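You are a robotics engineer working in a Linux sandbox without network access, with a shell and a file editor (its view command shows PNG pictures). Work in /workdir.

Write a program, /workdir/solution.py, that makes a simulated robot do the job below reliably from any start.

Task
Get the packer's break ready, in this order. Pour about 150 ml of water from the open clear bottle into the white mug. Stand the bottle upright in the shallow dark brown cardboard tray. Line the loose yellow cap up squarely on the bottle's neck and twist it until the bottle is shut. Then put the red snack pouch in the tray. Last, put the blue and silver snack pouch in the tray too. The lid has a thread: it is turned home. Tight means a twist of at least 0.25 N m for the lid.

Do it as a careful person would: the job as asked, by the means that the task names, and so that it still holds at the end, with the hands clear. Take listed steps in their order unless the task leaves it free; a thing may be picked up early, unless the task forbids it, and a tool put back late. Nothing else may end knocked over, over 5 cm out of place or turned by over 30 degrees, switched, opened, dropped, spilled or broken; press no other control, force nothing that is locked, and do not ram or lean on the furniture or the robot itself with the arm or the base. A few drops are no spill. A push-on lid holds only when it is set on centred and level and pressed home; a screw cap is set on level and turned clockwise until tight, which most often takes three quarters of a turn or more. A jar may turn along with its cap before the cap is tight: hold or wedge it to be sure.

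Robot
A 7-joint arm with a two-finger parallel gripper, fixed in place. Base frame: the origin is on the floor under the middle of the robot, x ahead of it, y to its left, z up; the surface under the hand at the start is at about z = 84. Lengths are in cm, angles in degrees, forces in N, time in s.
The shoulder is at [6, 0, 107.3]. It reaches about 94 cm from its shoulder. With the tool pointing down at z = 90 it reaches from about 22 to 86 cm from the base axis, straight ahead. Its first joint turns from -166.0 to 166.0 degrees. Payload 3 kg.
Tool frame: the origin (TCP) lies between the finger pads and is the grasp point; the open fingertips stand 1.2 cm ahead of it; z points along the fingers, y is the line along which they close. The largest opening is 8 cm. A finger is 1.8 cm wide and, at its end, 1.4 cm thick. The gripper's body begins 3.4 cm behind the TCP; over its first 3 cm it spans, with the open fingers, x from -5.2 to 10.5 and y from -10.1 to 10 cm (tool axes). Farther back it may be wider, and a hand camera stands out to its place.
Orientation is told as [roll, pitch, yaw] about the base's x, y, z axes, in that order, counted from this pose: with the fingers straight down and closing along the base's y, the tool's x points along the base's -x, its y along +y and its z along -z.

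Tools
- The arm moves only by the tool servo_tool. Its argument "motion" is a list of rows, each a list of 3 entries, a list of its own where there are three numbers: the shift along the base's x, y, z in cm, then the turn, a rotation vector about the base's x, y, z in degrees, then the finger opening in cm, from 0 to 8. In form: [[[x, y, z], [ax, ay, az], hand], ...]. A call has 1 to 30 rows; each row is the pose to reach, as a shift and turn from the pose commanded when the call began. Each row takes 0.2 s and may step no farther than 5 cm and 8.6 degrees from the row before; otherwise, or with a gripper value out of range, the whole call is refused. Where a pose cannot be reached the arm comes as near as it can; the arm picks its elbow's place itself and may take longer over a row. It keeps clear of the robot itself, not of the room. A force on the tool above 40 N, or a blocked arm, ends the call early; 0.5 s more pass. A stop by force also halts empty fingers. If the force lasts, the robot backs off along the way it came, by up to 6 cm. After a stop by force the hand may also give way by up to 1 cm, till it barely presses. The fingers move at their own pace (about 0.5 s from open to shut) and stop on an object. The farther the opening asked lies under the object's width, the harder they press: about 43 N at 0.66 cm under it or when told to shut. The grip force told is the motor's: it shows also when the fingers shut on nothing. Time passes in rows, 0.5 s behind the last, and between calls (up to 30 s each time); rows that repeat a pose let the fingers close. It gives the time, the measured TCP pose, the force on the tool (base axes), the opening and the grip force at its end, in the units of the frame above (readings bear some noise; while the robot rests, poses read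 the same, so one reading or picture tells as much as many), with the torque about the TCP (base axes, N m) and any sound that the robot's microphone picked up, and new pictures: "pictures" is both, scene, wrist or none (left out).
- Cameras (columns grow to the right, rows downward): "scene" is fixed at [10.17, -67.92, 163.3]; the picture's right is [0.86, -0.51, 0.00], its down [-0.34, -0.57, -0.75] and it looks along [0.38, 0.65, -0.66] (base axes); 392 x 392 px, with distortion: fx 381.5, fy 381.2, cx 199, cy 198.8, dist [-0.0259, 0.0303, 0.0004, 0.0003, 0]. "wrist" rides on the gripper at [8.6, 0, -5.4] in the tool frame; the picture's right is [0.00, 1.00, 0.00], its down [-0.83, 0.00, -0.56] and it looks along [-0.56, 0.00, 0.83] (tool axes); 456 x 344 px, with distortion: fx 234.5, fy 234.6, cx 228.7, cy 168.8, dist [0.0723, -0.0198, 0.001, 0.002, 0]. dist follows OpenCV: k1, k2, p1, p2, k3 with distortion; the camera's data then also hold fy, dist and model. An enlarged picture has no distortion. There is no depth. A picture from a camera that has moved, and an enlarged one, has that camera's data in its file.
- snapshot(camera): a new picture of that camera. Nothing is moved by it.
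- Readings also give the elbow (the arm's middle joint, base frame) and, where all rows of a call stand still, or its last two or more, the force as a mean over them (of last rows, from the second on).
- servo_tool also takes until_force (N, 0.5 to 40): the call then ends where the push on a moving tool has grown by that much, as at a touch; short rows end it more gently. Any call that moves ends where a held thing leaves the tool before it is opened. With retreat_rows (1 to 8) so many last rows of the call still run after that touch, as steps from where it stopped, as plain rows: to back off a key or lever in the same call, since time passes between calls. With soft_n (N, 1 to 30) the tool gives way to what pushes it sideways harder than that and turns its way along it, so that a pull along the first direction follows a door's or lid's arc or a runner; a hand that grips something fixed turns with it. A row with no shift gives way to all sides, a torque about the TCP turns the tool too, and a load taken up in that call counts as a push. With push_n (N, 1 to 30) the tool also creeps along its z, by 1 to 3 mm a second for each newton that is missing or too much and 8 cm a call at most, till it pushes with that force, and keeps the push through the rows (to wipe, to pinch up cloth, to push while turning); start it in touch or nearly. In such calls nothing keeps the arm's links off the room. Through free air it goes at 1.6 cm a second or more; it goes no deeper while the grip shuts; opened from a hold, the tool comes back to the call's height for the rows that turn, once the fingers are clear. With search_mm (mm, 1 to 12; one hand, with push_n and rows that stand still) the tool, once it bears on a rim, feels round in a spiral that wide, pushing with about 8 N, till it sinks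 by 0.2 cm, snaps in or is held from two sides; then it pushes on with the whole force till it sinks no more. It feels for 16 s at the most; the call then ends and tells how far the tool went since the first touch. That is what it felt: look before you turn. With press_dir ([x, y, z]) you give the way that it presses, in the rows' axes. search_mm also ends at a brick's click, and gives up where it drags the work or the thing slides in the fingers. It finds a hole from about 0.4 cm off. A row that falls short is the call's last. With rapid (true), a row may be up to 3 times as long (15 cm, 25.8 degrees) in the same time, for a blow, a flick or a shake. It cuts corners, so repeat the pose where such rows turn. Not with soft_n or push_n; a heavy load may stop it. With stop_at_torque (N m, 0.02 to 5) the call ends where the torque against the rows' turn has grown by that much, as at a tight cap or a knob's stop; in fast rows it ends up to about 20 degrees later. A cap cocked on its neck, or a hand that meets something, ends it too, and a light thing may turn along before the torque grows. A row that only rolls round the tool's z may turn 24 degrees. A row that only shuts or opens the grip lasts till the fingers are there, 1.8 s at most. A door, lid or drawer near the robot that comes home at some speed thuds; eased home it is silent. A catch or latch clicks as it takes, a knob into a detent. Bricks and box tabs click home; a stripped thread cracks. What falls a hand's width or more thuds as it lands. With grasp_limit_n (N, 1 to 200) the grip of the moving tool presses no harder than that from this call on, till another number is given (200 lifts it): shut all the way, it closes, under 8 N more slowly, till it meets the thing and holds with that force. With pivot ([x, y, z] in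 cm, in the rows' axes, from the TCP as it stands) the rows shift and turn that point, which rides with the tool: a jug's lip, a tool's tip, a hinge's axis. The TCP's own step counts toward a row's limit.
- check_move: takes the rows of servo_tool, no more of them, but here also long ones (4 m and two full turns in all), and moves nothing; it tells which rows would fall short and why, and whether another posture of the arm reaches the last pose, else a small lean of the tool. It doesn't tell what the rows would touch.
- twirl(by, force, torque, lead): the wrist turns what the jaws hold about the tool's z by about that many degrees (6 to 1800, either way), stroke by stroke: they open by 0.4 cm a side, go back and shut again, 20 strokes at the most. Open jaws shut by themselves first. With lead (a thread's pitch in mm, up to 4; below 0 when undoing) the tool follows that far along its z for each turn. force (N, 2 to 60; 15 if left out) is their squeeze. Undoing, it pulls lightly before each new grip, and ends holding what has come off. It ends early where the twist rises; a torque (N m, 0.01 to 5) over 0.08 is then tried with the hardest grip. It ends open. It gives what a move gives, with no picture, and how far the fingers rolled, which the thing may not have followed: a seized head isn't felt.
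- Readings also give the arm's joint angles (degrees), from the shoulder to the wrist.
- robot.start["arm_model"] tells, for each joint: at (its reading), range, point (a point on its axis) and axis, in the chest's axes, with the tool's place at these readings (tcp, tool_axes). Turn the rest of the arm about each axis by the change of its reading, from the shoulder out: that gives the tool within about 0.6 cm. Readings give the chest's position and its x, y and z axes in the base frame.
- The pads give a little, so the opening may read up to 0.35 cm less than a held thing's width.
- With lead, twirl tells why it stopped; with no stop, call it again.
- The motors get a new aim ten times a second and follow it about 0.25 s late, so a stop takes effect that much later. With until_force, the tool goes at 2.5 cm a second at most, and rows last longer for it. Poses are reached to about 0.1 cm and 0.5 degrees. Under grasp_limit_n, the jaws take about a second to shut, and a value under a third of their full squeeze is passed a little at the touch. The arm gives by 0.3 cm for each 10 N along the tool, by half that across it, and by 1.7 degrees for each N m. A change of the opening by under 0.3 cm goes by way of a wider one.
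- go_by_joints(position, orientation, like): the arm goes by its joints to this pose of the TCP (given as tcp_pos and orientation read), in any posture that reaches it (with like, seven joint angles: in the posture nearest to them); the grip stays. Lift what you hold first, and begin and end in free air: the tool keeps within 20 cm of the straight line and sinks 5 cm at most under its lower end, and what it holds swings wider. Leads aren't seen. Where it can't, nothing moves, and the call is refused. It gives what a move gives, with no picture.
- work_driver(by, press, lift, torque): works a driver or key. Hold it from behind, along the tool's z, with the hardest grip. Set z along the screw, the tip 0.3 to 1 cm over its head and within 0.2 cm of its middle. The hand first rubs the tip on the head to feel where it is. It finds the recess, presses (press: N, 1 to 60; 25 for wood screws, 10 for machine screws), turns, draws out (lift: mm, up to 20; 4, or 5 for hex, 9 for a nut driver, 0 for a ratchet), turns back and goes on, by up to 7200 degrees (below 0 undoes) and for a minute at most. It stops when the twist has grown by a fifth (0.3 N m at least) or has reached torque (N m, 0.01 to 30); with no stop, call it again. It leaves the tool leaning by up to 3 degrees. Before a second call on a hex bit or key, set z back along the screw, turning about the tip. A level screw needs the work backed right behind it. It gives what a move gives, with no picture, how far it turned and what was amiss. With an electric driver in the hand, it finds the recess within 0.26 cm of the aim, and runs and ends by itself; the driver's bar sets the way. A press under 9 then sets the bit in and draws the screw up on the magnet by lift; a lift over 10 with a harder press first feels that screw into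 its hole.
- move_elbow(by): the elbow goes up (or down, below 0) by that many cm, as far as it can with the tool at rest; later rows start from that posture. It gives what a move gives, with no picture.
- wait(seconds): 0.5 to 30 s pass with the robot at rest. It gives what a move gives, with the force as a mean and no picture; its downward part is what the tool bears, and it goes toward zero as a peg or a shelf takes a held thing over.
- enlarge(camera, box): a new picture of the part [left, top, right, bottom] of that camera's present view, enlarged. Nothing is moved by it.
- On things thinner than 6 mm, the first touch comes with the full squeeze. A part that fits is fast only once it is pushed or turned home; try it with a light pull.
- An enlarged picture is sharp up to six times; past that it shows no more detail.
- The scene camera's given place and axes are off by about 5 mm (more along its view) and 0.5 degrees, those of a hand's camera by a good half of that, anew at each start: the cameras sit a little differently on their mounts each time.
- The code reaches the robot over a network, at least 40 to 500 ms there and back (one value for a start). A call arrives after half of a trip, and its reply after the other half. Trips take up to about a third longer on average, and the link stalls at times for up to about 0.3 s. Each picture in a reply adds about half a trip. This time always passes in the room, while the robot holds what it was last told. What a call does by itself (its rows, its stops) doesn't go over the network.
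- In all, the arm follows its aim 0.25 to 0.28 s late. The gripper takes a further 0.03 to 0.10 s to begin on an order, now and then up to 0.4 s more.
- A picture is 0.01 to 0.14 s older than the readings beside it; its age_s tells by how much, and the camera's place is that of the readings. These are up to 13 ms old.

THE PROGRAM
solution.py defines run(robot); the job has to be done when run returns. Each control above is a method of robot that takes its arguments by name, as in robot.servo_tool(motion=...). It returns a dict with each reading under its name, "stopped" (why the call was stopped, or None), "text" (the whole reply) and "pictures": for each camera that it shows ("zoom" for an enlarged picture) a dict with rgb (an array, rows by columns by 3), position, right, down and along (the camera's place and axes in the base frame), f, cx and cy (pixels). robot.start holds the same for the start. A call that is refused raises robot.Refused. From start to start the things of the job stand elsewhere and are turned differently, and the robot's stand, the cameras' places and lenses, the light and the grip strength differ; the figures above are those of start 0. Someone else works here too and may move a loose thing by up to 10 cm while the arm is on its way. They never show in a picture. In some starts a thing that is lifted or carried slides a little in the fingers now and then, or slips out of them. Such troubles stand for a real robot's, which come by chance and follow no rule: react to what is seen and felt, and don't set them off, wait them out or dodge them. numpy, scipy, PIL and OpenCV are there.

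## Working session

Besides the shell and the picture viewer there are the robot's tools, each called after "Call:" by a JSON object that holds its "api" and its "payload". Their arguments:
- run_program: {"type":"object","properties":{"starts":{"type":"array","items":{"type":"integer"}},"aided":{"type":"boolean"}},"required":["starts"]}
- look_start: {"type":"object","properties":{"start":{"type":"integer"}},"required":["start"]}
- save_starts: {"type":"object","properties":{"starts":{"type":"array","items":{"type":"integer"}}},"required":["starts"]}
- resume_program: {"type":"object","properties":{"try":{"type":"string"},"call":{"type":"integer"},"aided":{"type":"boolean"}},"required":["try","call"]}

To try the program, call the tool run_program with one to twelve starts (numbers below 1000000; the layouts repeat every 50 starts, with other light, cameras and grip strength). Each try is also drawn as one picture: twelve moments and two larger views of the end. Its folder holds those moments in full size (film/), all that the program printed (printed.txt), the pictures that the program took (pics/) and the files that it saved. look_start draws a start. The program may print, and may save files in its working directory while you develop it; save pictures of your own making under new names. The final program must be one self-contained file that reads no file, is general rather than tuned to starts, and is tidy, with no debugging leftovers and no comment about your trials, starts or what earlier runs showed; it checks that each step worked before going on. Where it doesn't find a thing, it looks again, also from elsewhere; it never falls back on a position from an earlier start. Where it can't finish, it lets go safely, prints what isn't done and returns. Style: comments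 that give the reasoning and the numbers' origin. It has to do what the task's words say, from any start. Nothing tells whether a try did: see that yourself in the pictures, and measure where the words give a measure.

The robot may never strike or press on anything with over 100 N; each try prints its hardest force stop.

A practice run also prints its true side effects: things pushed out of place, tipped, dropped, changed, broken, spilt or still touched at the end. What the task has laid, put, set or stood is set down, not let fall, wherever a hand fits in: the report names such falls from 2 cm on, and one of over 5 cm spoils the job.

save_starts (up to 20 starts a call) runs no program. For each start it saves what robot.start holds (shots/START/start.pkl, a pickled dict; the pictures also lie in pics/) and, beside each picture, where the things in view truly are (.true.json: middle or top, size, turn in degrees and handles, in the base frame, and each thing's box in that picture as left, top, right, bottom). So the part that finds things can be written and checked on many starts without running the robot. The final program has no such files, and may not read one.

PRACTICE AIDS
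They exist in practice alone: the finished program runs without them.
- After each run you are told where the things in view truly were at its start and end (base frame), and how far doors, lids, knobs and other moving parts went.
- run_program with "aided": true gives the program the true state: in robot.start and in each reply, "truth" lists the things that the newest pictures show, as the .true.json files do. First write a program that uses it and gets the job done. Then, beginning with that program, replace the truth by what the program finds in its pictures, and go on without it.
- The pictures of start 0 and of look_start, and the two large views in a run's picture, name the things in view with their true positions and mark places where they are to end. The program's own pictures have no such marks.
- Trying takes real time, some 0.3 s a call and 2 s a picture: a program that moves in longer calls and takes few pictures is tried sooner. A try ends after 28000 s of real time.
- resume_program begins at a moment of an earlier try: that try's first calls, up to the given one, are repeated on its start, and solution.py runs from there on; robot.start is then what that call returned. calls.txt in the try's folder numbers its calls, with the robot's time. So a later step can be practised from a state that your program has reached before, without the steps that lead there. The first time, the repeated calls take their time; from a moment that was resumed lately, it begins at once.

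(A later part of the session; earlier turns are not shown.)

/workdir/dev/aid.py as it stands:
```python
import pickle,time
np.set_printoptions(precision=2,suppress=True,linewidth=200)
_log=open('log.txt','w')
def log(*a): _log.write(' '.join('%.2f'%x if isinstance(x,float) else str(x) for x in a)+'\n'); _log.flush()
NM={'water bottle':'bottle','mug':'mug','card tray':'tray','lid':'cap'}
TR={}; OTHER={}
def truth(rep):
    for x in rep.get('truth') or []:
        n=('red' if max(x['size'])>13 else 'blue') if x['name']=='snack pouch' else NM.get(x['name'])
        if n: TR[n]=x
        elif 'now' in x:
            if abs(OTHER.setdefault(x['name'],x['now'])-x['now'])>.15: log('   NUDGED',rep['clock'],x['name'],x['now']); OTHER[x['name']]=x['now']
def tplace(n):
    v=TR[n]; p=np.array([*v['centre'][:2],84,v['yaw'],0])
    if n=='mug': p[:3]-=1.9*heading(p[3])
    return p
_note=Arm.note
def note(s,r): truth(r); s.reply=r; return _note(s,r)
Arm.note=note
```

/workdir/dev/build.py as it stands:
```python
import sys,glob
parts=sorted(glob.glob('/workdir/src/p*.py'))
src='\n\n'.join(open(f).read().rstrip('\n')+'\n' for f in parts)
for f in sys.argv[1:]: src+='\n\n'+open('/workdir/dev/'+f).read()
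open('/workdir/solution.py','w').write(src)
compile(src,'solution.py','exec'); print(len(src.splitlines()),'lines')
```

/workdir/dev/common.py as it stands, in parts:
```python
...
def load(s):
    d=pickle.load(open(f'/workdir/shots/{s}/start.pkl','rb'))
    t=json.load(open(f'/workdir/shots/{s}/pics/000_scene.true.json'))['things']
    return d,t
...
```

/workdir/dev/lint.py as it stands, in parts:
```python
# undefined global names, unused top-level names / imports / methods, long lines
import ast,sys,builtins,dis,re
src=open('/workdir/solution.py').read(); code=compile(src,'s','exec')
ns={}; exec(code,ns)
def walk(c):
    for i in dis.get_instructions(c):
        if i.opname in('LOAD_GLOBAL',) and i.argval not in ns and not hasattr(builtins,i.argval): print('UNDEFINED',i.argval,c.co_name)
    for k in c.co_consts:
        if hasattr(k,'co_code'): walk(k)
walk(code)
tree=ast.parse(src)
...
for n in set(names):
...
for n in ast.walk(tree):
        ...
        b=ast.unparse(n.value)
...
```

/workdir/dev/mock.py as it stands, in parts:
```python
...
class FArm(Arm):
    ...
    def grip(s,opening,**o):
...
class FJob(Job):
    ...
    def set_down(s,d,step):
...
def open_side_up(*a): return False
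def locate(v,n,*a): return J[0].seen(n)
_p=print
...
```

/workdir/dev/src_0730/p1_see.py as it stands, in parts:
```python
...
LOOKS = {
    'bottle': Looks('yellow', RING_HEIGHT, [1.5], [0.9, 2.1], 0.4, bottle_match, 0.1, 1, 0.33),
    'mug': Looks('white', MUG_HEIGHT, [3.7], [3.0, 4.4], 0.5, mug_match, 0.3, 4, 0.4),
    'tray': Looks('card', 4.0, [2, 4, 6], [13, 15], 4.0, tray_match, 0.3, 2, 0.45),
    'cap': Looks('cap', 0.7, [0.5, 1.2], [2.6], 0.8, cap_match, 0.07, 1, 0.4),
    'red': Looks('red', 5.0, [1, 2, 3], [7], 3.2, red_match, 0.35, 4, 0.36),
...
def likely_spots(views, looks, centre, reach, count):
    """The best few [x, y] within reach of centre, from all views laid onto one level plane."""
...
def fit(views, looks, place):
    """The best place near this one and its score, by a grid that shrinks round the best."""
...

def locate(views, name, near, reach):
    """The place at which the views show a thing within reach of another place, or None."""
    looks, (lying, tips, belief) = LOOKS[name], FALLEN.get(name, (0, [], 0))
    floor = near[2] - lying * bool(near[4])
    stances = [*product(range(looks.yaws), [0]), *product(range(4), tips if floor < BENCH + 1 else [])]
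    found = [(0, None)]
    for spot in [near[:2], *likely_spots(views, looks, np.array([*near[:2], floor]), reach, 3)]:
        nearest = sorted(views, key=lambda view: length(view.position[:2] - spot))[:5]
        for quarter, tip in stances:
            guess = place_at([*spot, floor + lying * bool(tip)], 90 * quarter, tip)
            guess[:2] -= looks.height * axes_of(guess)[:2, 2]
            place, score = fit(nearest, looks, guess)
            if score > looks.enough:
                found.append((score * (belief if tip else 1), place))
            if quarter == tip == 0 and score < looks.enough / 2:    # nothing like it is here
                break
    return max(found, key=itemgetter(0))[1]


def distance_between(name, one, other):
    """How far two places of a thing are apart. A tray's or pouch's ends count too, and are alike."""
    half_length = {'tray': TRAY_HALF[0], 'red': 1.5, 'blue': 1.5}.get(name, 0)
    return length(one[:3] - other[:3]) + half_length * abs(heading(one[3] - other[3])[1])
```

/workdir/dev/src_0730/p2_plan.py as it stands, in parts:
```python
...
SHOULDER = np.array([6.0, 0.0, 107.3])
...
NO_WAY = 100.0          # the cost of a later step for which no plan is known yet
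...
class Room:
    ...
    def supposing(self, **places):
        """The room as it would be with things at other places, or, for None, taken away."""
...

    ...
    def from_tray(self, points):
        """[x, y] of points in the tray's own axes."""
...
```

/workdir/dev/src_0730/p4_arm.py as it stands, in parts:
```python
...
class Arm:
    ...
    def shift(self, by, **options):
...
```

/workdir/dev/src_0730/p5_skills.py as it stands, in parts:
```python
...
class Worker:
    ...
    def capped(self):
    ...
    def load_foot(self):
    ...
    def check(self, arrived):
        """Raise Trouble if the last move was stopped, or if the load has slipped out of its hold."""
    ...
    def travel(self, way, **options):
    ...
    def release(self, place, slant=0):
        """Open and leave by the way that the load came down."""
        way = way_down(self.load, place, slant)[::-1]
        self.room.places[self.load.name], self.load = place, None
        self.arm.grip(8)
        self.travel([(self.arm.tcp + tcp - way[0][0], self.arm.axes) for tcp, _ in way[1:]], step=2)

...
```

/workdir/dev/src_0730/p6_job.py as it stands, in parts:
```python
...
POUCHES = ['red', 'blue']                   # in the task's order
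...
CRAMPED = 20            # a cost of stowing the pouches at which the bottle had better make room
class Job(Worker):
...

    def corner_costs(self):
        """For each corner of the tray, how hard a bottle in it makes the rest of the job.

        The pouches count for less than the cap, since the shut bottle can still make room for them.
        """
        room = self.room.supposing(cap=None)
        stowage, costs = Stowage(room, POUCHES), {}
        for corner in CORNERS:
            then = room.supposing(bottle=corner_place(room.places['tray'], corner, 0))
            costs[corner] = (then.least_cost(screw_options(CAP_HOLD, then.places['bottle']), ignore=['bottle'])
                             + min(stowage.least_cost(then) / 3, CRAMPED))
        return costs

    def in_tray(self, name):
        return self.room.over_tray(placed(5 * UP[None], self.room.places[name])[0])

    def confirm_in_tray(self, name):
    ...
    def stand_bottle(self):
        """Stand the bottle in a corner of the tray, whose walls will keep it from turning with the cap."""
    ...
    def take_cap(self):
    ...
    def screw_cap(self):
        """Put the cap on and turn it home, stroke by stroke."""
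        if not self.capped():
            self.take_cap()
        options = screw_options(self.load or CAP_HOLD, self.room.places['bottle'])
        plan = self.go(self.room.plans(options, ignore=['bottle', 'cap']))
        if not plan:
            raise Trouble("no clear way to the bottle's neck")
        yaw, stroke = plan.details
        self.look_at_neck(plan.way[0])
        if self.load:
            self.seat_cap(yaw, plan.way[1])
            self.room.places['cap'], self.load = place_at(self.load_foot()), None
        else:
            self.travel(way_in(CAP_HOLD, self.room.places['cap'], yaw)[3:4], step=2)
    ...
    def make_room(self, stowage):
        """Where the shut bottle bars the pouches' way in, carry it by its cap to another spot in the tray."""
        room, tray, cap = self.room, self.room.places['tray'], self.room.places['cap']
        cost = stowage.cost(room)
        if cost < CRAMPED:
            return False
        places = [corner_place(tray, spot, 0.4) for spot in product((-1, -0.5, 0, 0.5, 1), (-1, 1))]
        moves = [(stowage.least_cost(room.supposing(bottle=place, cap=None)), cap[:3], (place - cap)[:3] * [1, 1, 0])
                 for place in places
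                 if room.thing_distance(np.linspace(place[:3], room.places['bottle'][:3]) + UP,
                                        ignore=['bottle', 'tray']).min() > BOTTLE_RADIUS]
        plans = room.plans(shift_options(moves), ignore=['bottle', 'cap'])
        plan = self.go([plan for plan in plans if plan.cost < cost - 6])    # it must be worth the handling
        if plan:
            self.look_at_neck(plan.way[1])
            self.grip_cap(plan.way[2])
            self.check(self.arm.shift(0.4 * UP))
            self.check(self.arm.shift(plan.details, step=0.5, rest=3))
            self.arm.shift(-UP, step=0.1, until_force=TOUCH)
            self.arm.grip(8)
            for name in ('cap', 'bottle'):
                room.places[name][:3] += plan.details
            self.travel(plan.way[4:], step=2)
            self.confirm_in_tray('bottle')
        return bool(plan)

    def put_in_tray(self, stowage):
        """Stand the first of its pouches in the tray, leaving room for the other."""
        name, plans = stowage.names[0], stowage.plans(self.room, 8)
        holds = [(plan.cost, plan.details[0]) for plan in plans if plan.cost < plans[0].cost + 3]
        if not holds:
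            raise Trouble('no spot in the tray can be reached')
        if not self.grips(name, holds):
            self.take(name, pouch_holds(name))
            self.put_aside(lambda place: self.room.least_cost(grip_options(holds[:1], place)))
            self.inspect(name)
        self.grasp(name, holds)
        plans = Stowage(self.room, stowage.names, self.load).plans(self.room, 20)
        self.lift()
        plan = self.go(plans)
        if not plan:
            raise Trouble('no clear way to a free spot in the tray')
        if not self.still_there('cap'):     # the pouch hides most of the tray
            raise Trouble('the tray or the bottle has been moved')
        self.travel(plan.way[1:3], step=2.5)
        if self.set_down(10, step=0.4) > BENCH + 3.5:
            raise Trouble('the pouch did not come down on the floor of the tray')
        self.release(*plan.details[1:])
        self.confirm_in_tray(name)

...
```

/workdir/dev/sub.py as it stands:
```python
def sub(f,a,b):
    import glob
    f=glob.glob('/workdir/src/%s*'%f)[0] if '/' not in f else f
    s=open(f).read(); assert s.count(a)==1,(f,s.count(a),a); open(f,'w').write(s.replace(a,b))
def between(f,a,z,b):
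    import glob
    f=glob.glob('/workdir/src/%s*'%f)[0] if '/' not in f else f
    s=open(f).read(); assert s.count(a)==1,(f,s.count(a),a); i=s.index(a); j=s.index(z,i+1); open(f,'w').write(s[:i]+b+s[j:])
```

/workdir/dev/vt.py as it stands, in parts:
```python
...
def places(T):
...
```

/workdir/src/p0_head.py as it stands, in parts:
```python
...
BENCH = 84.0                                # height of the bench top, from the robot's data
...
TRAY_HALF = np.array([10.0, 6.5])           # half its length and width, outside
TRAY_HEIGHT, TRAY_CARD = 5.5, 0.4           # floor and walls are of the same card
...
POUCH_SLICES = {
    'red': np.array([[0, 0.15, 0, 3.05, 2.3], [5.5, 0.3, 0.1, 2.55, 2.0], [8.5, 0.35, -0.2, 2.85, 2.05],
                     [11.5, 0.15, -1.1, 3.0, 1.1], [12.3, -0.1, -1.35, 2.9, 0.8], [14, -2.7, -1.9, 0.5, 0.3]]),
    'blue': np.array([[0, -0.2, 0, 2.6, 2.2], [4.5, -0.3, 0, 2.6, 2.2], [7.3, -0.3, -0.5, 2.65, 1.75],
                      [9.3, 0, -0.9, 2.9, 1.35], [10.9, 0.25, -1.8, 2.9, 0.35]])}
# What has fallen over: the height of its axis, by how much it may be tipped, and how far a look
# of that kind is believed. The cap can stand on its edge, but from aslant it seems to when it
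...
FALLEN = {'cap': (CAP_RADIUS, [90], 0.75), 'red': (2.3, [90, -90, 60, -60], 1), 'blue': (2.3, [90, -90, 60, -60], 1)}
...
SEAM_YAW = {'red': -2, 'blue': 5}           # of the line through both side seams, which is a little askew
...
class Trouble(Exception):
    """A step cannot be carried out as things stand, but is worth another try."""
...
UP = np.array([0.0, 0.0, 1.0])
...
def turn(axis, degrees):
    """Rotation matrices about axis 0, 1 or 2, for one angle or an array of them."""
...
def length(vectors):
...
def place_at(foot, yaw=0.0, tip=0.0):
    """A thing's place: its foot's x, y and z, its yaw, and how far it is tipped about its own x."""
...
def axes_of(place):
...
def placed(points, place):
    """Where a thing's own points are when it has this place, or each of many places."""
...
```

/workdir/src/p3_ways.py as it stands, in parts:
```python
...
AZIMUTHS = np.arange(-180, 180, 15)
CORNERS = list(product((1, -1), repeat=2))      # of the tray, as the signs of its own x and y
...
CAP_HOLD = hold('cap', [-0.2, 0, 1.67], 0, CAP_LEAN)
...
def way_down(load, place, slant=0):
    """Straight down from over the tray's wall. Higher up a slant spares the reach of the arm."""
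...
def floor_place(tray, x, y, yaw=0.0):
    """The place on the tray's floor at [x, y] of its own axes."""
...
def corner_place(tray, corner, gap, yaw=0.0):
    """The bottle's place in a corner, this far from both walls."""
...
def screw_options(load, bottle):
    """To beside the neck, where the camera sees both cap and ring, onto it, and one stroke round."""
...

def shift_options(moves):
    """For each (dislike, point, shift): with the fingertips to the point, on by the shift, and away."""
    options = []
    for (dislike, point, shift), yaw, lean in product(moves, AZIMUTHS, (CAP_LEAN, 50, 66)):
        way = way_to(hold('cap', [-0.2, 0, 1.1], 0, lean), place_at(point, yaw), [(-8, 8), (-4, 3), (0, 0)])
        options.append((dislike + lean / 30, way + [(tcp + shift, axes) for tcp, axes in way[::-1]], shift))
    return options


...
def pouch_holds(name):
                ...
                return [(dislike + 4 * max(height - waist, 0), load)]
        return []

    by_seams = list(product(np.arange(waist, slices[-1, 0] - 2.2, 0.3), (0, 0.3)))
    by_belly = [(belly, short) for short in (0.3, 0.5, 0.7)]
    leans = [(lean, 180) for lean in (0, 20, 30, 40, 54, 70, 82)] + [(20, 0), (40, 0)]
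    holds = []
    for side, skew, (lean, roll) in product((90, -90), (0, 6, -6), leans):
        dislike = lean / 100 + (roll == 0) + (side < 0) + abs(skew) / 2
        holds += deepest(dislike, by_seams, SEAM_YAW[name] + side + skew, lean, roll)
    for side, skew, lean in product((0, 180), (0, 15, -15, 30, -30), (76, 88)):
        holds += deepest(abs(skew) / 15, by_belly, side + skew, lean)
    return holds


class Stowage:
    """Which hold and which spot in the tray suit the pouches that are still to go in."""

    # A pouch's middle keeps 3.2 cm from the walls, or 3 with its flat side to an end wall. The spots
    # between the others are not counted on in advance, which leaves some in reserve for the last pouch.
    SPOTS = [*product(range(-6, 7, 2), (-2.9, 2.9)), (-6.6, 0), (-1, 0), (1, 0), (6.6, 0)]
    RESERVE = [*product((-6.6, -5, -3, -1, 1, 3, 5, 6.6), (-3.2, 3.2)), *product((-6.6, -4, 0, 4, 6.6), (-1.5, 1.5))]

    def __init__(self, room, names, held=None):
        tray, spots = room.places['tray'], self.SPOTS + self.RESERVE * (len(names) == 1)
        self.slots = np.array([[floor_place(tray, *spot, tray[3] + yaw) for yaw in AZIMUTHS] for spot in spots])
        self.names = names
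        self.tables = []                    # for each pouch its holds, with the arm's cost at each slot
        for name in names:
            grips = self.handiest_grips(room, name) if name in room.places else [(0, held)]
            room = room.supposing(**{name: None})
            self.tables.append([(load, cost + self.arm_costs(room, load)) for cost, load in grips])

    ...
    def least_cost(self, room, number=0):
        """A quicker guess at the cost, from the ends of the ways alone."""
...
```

```bash
cd /workdir/dev; cat > x.py <<'E'
from sub import *
sub('p3',"""        dislike = lean / 100 + (roll == 0) + (side < 0) + abs(skew) / 2
""","""        # From the side that the top bends to, the palm is the likeliest to nudge it.
        dislike = lean / 100 + (roll == 0) + 1.5 * (side > 0) + abs(skew) / 2
""")
between('p3',"""class Stowage:""","""        self.names = names""",'''def pouch_slot(tray, spot, yaw):
    """A pouch's place at a spot in the tray, or near it: within 4.5 mm of a wall it would catch on the rim."""
    limit = TRAY_HALF - TRAY_CARD - 0.45 - length(turn(2, yaw)[:2, :2] * POUCH_HALF)
    return floor_place(tray, *np.clip(spot, -limit, limit), tray[3] + yaw)


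class Stowage:
    """Which hold and which spot in the tray suit the pouches that are still to go in."""

    # The spots between the others are not counted on in advance, which leaves a reserve for the last pouch.
    SPOTS = [*product(range(-6, 7, 2), (-2.9, 2.9)), (-6.6, 0), (-1, 0), (1, 0), (6.6, 0)]
    RESERVE = [*product((-6.6, -5, -3, -1, 1, 3, 5, 6.6), (-3.2, 3.2)), *product((-6.6, -4, 0, 4, 6.6), (-1.5, 1.5))]

    def __init__(self, room, names, held=None):
        spots = self.SPOTS + self.RESERVE * (len(names) == 1)
        self.slots = np.array([[pouch_slot(room.places['tray'], spot, yaw) for yaw in AZIMUTHS] for spot in spots])
''')
sub('p0',"""# What has fallen over:""","""POUCH_HALF = np.array([3.15, 2.4])          # an oval of this half width and thickness covers the foot of either
# What has fallen over:""")
# drag: poses on the way
sub('p3',"""        options.append((dislike + lean / 30, way + [(tcp + shift, axes) for tcp, axes in way[::-1]], shift))""",
"""        across = [(way[-1][0] + share * shift, way[-1][1]) for share in (0.25, 0.5, 0.75)]
        options.append((dislike + lean / 30, way + across + [(tcp + shift, axes) for tcp, axes in way[::-1]], shift))""")
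sub('p6',"self.travel(plan.way[4:], step=2)","self.travel(plan.way[-2:], step=2)")
# end for end
between('p1',"def locate(","def distance_between",'''def locate(views, name, near, reach):
    """The place at which the views show a thing within reach of another place, or None."""
    looks, (lying, tips, belief) = LOOKS[name], FALLEN.get(name, (0, [], 0))
    floor = near[2] - lying * bool(near[4])
    stances = [*product(range(looks.yaws), [0]), *product(range(4), tips if floor < BENCH + 1 else [])]
    found, last_spot = [(0, None)], placed(looks.height * UP[None], near)[0, :2]
    for spot in [last_spot, *likely_spots(views, looks, np.array([*last_spot, floor]), reach, 3)]:
        nearest = sorted(views, key=lambda view: length(view.position[:2] - spot))[:5]
        for quarter, tip in stances:
            guess = place_at([*spot, floor + lying * bool(tip)], 90 * quarter, tip)
            guess[:2] -= looks.height * axes_of(guess)[:2, 2]
            place, score = fit(nearest, looks, guess)
            if tip and name in POUCH_SLICES and score > 0.8 * looks.enough:     # its print may pass for its top
                top = place + place_at(POUCH_SLICES[name][-1, 0] * axes_of(place)[:, 2] * [1, 1, 0], 180)
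                place, score = max((place, score), fit(nearest, looks, top), key=itemgetter(1))
            if score > looks.enough:
                found.append((score * (belief if tip else 1), place))
            if quarter == tip == 0 and score < looks.enough / 2:    # nothing like it is here
                break
    return max(found, key=itemgetter(0))[1]


''')
# release
sub('p5','''        """Open and leave by the way that the load came down."""
        way = way_down(self.load, place, slant)[::-1]
        self.room.places[self.load.name], self.load = place, None
        self.arm.grip(8)
''','''        """Open by steps, so that the load settles between the fingers, and leave the way that it came."""
        way = way_down(self.load, place, slant)[::-1]
        self.room.places[self.load.name], self.load = place, None
        for opening in (self.arm.width + 0.4, self.arm.width + 1, 8):
            self.arm.grip(min(opening, 8))
''')
between('p6',"    def corner_costs(","    def in_tray(",'''    def corner_costs(self):
        """For each corner of the tray, how hard a bottle in it makes the rest of the job.

        The neck must also be within reach if it ends up a little farther off. The pouches count
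        for less than the cap, since the shut bottle can still make room for them.
        """
        room = self.room.supposing(cap=None)
        stowage, costs = Stowage(room, POUCHES), {}
        for corner in CORNERS:
            place = corner_place(room.places['tray'], corner, 0)
            farther = place + place_at((place[:3] - SHOULDER) * [0.01, 0.01, 0])
            costs[corner] = (np.mean([screw_cost(room, place), screw_cost(room, farther)])
                             + min(stowage.least_cost(room.supposing(bottle=place)) / 3, CRAMPED))
        return costs

''')
sub('p3',"def shift_options(",'''def screw_cost(room, bottle):
    return room.least_cost(screw_options(CAP_HOLD, bottle), ignore=['bottle', 'cap'])


def shift_options(''')
sub('p6','''        if not self.capped():
            self.take_cap()
''','''        if not self.capped():
            if not self.in_tray('bottle') or screw_cost(self.room, self.room.places['bottle']) == NO_WAY:
                self.stand_bottle()
            self.take_cap()
''')
sub('p6','''    def put_in_tray(self''','''    def pass_rim(self):
        """Slowly, since a knock would twist the pouch out of the fingers. If it catches, try farther in."""
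        rim = BENCH + TRAY_HEIGHT
        for _ in range(4):
            if self.set_down(self.load_foot()[2] - rim + 1.8, step=0.12) < rim - 1.4:
                return
            outward = self.room.from_tray(self.load_foot()) / (TRAY_HALF - 3.5)     # 1 at a wall
            self.check(self.arm.shift(0.8 * UP))
            self.check(self.arm.shift(axes_of(self.room.places['tray'])[:, :2] @ (-0.6 * outward)))
        raise Trouble('the pouch does not get past the rim of the tray')

    def put_in_tray(self''')
sub('p6',"""        if self.set_down(10, step=0.4) > BENCH + 3.5:""","""        self.pass_rim()
        if self.set_down(6, step=0.3) > BENCH + 3:""")
E
python3 x.py; cd ..; python3 dev/build.py; python3 dev/lint.py; cat dev/mock.py | head -80; cat dev/t49.py
```

```text
1915 lines
ATTR? self RESERVE 1073
# offline stand-in: runs the Job logic on kinematics only and reports the tightest gaps. python3 mock.py seed layouts..
import sys,time,glob,traceback,os
os.environ['OMP_NUM_THREADS']=os.environ['OPENBLAS_NUM_THREADS']='1'
src=open('/workdir/dev/pt.py').read().replace("'p3_ways.py')","'p3_ways.py','p4_arm.py','p5_skills.py','p6_job.py')").split("if __name__")[0]; exec(src)
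class FR:
    class Refused(Exception): pass
class FArm(Arm):
    def __init__(s,robot):
        s.opening=s.width=8.; s.squeeze=30; s.stopped=None; s.force=np.zeros(3); s.w=4.1; s.setq(np.array([75,10,0,80,0,45,-135.]))
    def setq(s,q): s.joints=q; _,_,s.tcp,f=arm_frames(q); s.axes=f[6]
    def where(s): return '>'.join([f.name for f in traceback.extract_stack() if f.filename=='<string>' and f.name not in('run','attempt','<lambda>','travel','shift','grip')][-2:])
    def audit(s,Q):
        j=J[0]; _,_,t,f=arm_frames(Q); T=j.true; load=j.tload if j.load else None
        c,rad=hand_body(t,f[6],load); c2,r2=arm_body(Q); n=len(HAND_BALLS); C=np.hstack([c,c2]); R=np.r_[rad,r2]
        G={k:block_distance((C-p[:3])@axes_of(p),BLOCKS[k])-R for k,p in T.places.items()}
        for k in G:
            top=T.places['bottle' if k=='cap' and 'bottle' in G and T.places['cap'][2]>100 else k]
            near=block_distance((t-top[:3])@axes_of(top),BLOCKS['bottle' if k=='cap' and T.places['cap'][2]>100 else k])<(3.5 if load and load.name=='cap' else 1.5)
            G[k][near]=9
        if load and load.name=='bottle' and t[-1,2]<98: G['tray'][:,n:len(rad)]+=.6
        G['clutter']=ndimage.map_coordinates(T.clutter,np.moveaxis(C-MAP_CORNER,-1,0),order=1,mode='nearest')-R
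        G['robot']=block_distance(C,ROBOT_BLOCKS)-R+.5; G['bench']=C[...,2]-84-R+.5; G['bench'][:,:4]=9; G['bench'][:,n:len(rad)]=9
        G['joint']=np.minimum(Q-JOINT_LOW,JOINT_HIGH-Q)/8
        for k,g in G.items():
            if g.min()<(.7 if k in('clutter','mug') else .1):
                key=s.where()+':'+k
                if g.min()<j.tight.get(key,(9,))[0]: j.tight[key]=(g.min(),g.min(0).argmin())
    def move(s,way,step=4,swing=7,rest=0,**o):
        j=J[0]; Q=[s.joints]; s.stopped=None
        for t,a in way:
            t0,a0=s.tcp,s.axes; r=turn_between(a0,a); n=int(max(length(t-t0)/(.2 if 'until_force' in o else 1.5),length(r)/6))+1
            for k in np.arange(1,n+1)/n:
                q,m=nudged(s.joints[None],(t0+k*(t-t0))[None],(turn_by(k*r)@a0)[None])
                if m[0]>.3: j.tight[s.where()+':MISS'+(str(s.joints.round()) if m[0]>8 else '')]=(m[0],0); continue
                s.setq(q[0]); Q.append(q[0])
                if 'until_force' in o and (j.load and j.load_foot()[2]<84.4 or s.tcp[2]<85.55): s.stopped='touch'; break
        s.audit(np.array(Q)); return not s.stopped
    def grip(s,opening,**o):
        j=J[0]; s.width=opening or (LEAST_WIDTH[j.load.name]+.5 if j.load else 3.1)
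        if not opening and j.load and j.load.name in j.true.places:
            del j.true.places[j.load.name]; j.load=j.tload=j.load._replace(foot=j.load.foot+rng.normal(0,.1,3))
        if opening:
            j.true.places.update(j.after); j.after.clear()
            for k,p in j.room.places.items():
                if k not in j.true.places: j.true.places[k]=p+place_at(rng.normal(0,.15,3)*[1,1,0]+(k in POUCH_SLICES)*turn(2,p[3])@[rng.choice([-1.4,-1,1,1.4]),rng.uniform(-.6,.1),0]*(1 if p[2]>84.2 else .3),rng.normal(0,4))*(k!='cap')
        return True
    def take_posture(s,q,h=2):
        s.audit(np.linspace(s.joints,q,int(abs(q-s.joints).max()/2)+2)); s.setq(q); J[0].hops+=1; return True
    def weigh(s,t): s.w-=.3*(t<25); return s.w
    def mean_twist(s): return 0
Arm=FArm; J=[]
class FJob(Job):
    def __init__(s,r): super().__init__(r); J[:]=[s]; s.true=TRUE; s.room.clutter=TRUE.clutter; s.tight={}; s.ev=[]; s.hops=0
    def seen(s,n): return s.true.places[n]+place_at(rng.normal(0,.15 if n in('red','blue','tray') else .06,3)*[1,1,0],rng.normal(0,4 if n in POUCH_SLICES else .5))
    def survey(s,names):
        for n in names: s.note_place(n,s.seen(n),[])
    def look(s): return None
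    def still_there(s,n): return True
    def scene_place(s,n): return None
    def check_hold(s,x): pass
    def press(s,f): pass
    def set_down(s,d,step):
        if s.load.name!='cap' or d>5: return Worker.set_down(s,d,step)
        s.arm.shift((105.65-.6*(d<3)-s.load_foot()[2])*UP); return s.load_foot()[2]
    def turn_cap(s,*a,**k): RJ.turn_cap(s,*a,**k); return 'swing' in k
    def go(s,P):
        p=Worker.go(s,P); w=sys._getframe(1).f_code.co_name
        if w!='inspect' or not p or p.cost>6: s.ev.append(w[:4]+(' %.0f'%p.cost if p else ' NONE%d'%len(P)))
        if w=='make_room' and p:
            for k in('cap','bottle'): s.after[k]=s.true.places.pop(k)+place_at(p.details)
        return p
    after={}
    def confirm_in_tray(s,n): s.true.places.update(s.after); s.after.clear(); RJ.confirm_in_tray(s,n)
RJ=Job; Job=FJob
def open_side_up(*a): return False
def locate(v,n,*a): return J[0].seen(n)
_p=print
def print(*a): J[0].ev.append('!'+' '.join(map(str,a))[:44]) if 'ready' not in a[0] else None
if __name__=='__main__':
  seed=int(sys.argv[1])
import os,sys
os.environ['OMP_NUM_THREADS']=os.environ['OPENBLAS_NUM_THREADS']='1'
exec(open('/workdir/dev/pt.py').read().split("if __name__")[0])
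for n in map(int,sys.argv[1:]):
    room=room_of(n).supposing(cap=None,bottle=None); S=Stowage(room,['red','blue']); o=[]; tray=room.places['tray']
    for c in CORNERS:
        then=room.supposing(bottle=corner_place(tray,c,0))
        a=then.least_cost(screw_options(CAP_HOLD, then.places['bottle']), ignore=['bottle'])
        b=room.least_cost(stand_options(BOTTLE_HOLDS[0][1],tray,{c:0}),load=BOTTLE_HOLDS[0][1])
        o.append((b,a,S.cost(then)))
    o.sort(key=lambda x:x[0]+x[1]+min(x[2],20)/3)
    print(n,' | '.join('%3.0f %3.0f %3.0f'%x for x in o),'MR' if o[0][2]>=20 else '',flush=True)
```

```bash
cd /workdir/dev; python3 - <<'E'
from sub import *
sub('p6',"rim + 1.8, step=0.12)","rim + 1.8, step=0.2)")
E
tail -n 22 mock.py; (python3 mock.py 3 1 7 9 20 23 36 > m1.txt 2>&1 &  python3 mock.py 3 15 13 19 26 35 21 > m2.txt 2>&1; wait); cat m1.txt m2.txt
```

```text
        if w=='make_room' and p:
            for k in('cap','bottle'): s.after[k]=s.true.places.pop(k)+place_at(p.details)
        return p
    after={}
    def confirm_in_tray(s,n): s.true.places.update(s.after); s.after.clear(); RJ.confirm_in_tray(s,n)
RJ=Job; Job=FJob
def open_side_up(*a): return False
def locate(v,n,*a): return J[0].seen(n)
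_p=print
def print(*a): J[0].ev.append('!'+' '.join(map(str,a))[:44]) if 'ready' not in a[0] else None
if __name__=='__main__':
  seed=int(sys.argv[1])
  for n in map(int,sys.argv[2:]):
    rng=np.random.default_rng(seed*100+n); TRUE=room_of(n); t0=time.time(); mv=''
    if seed>=10:
        for _ in range(200):
            k=rng.choice(list(TRUE.places)); p=TRUE.places[k]+place_at(rng.uniform(4,10)*heading(rng.uniform(0,360)),rng.uniform(-20,20)); P=placed(circle(1,5)*([10.5,7,1] if k=='tray' else [4,4,1]),p)
            if TRUE.gaps(P[None],0,[k]).min()>4 and length(p[:2]-[6,0])<90 and length(p[:2]-[6,0])>30: TRUE.places[k]=p; mv=k; break
        for k in POUCH_SLICES: TRUE.places[k][3]=rng.uniform(0,360)
    try: run(FR)
    except Exception: traceback.print_exc()
    j=J[0]; _p('%2d'%n,mv,' '.join(j.ev).replace('take ','t').replace('go_o ','').replace('scre ','').replace('stow ','s')[:230],'h%d %.0fs'%(j.hops,time.time()-t0),*['[%s %.1f#%d]'%(k,*v) for k,v in j.tight.items()],flush=True)
Still running in the background as job /tmp/bash_jobs.1000/71a888b30d0c (pid 13945).
```

```bash
cd /workdir/dev; cat m1.txt m2.txt
```

```text
 1  gras 1 1 13 gras 3 5 gras 21 put_ 20 gras 15 put_ 9 h37 77s
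 7  gras 0 1 27 gras 3 3 make 31 gras 37 put_ 36 gras 3 put_ 26 gras 25 put_ 11 h49 79s [take>lift:clutter 0.2#30]
 9  gras 0 1 18 gras 3 3 make NONE0 gras 42 put_ 23 gras 20 put_ 20 h39 78s [confirm_in_tray>inspect:clutter 0.4#11] [inspect>go:clutter 0.4#11]
20  gras 0 1 14 gras 3 2 make NONE0 gras 29 put_ 27 gras 31 put_ 12 h40 86s [tighten>turn_cap:MISS 0.4#0]
23  gras 1 1 17 gras 3 2 make NONE0 gras 42 put_ 39 gras 24 put_ 8 h28 156s [put_in_tray>grasp:mug 0.5#1] [put_in_tray>lift:mug 0.5#1]
36  gras 1 1 13 gras 3 2 make NONE0 gras 40 put_ 34 gras 15 put_ 11 h45 115s
15  gras 0 1 23 gras 3 3 make 22 gras 24 put_ 20 gras 12 put_ 6 h41 92s
13  gras 0 1 16 gras 3 2 make NONE0 gras 34 put_ 33 make NONE0 gras 28 put_ 33 gras 33 put_ 11 h42 84s [take>grasp:clutter -0.2#0] [take>lift:clutter -0.2#0]
19  gras 0 1 15 gras 3 2 make NONE0 gras 43 put_ 38 gras 18 put_ 13 h37 100s
26  gras 0 1 11 gras 3 2 gras 28 put_ 27 gras 17 put_ 15 h33 97s
35  gras 2 1 16 gras 3 2 make 16 gras 20 put_ 18 gras 12 put_ 7 h39 131s
21  gras 0 1 16 gras 3 4 make NONE0 gras 30 put_ 30 make NONE0 gras 3 put_ 28 gras 27 put_ 11 h44 73s [take>lift:clutter 0.4#30]
```

```bash
cd /workdir
python3 dev/build.py aid.py hook.py
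```

```text
2016 lines
```

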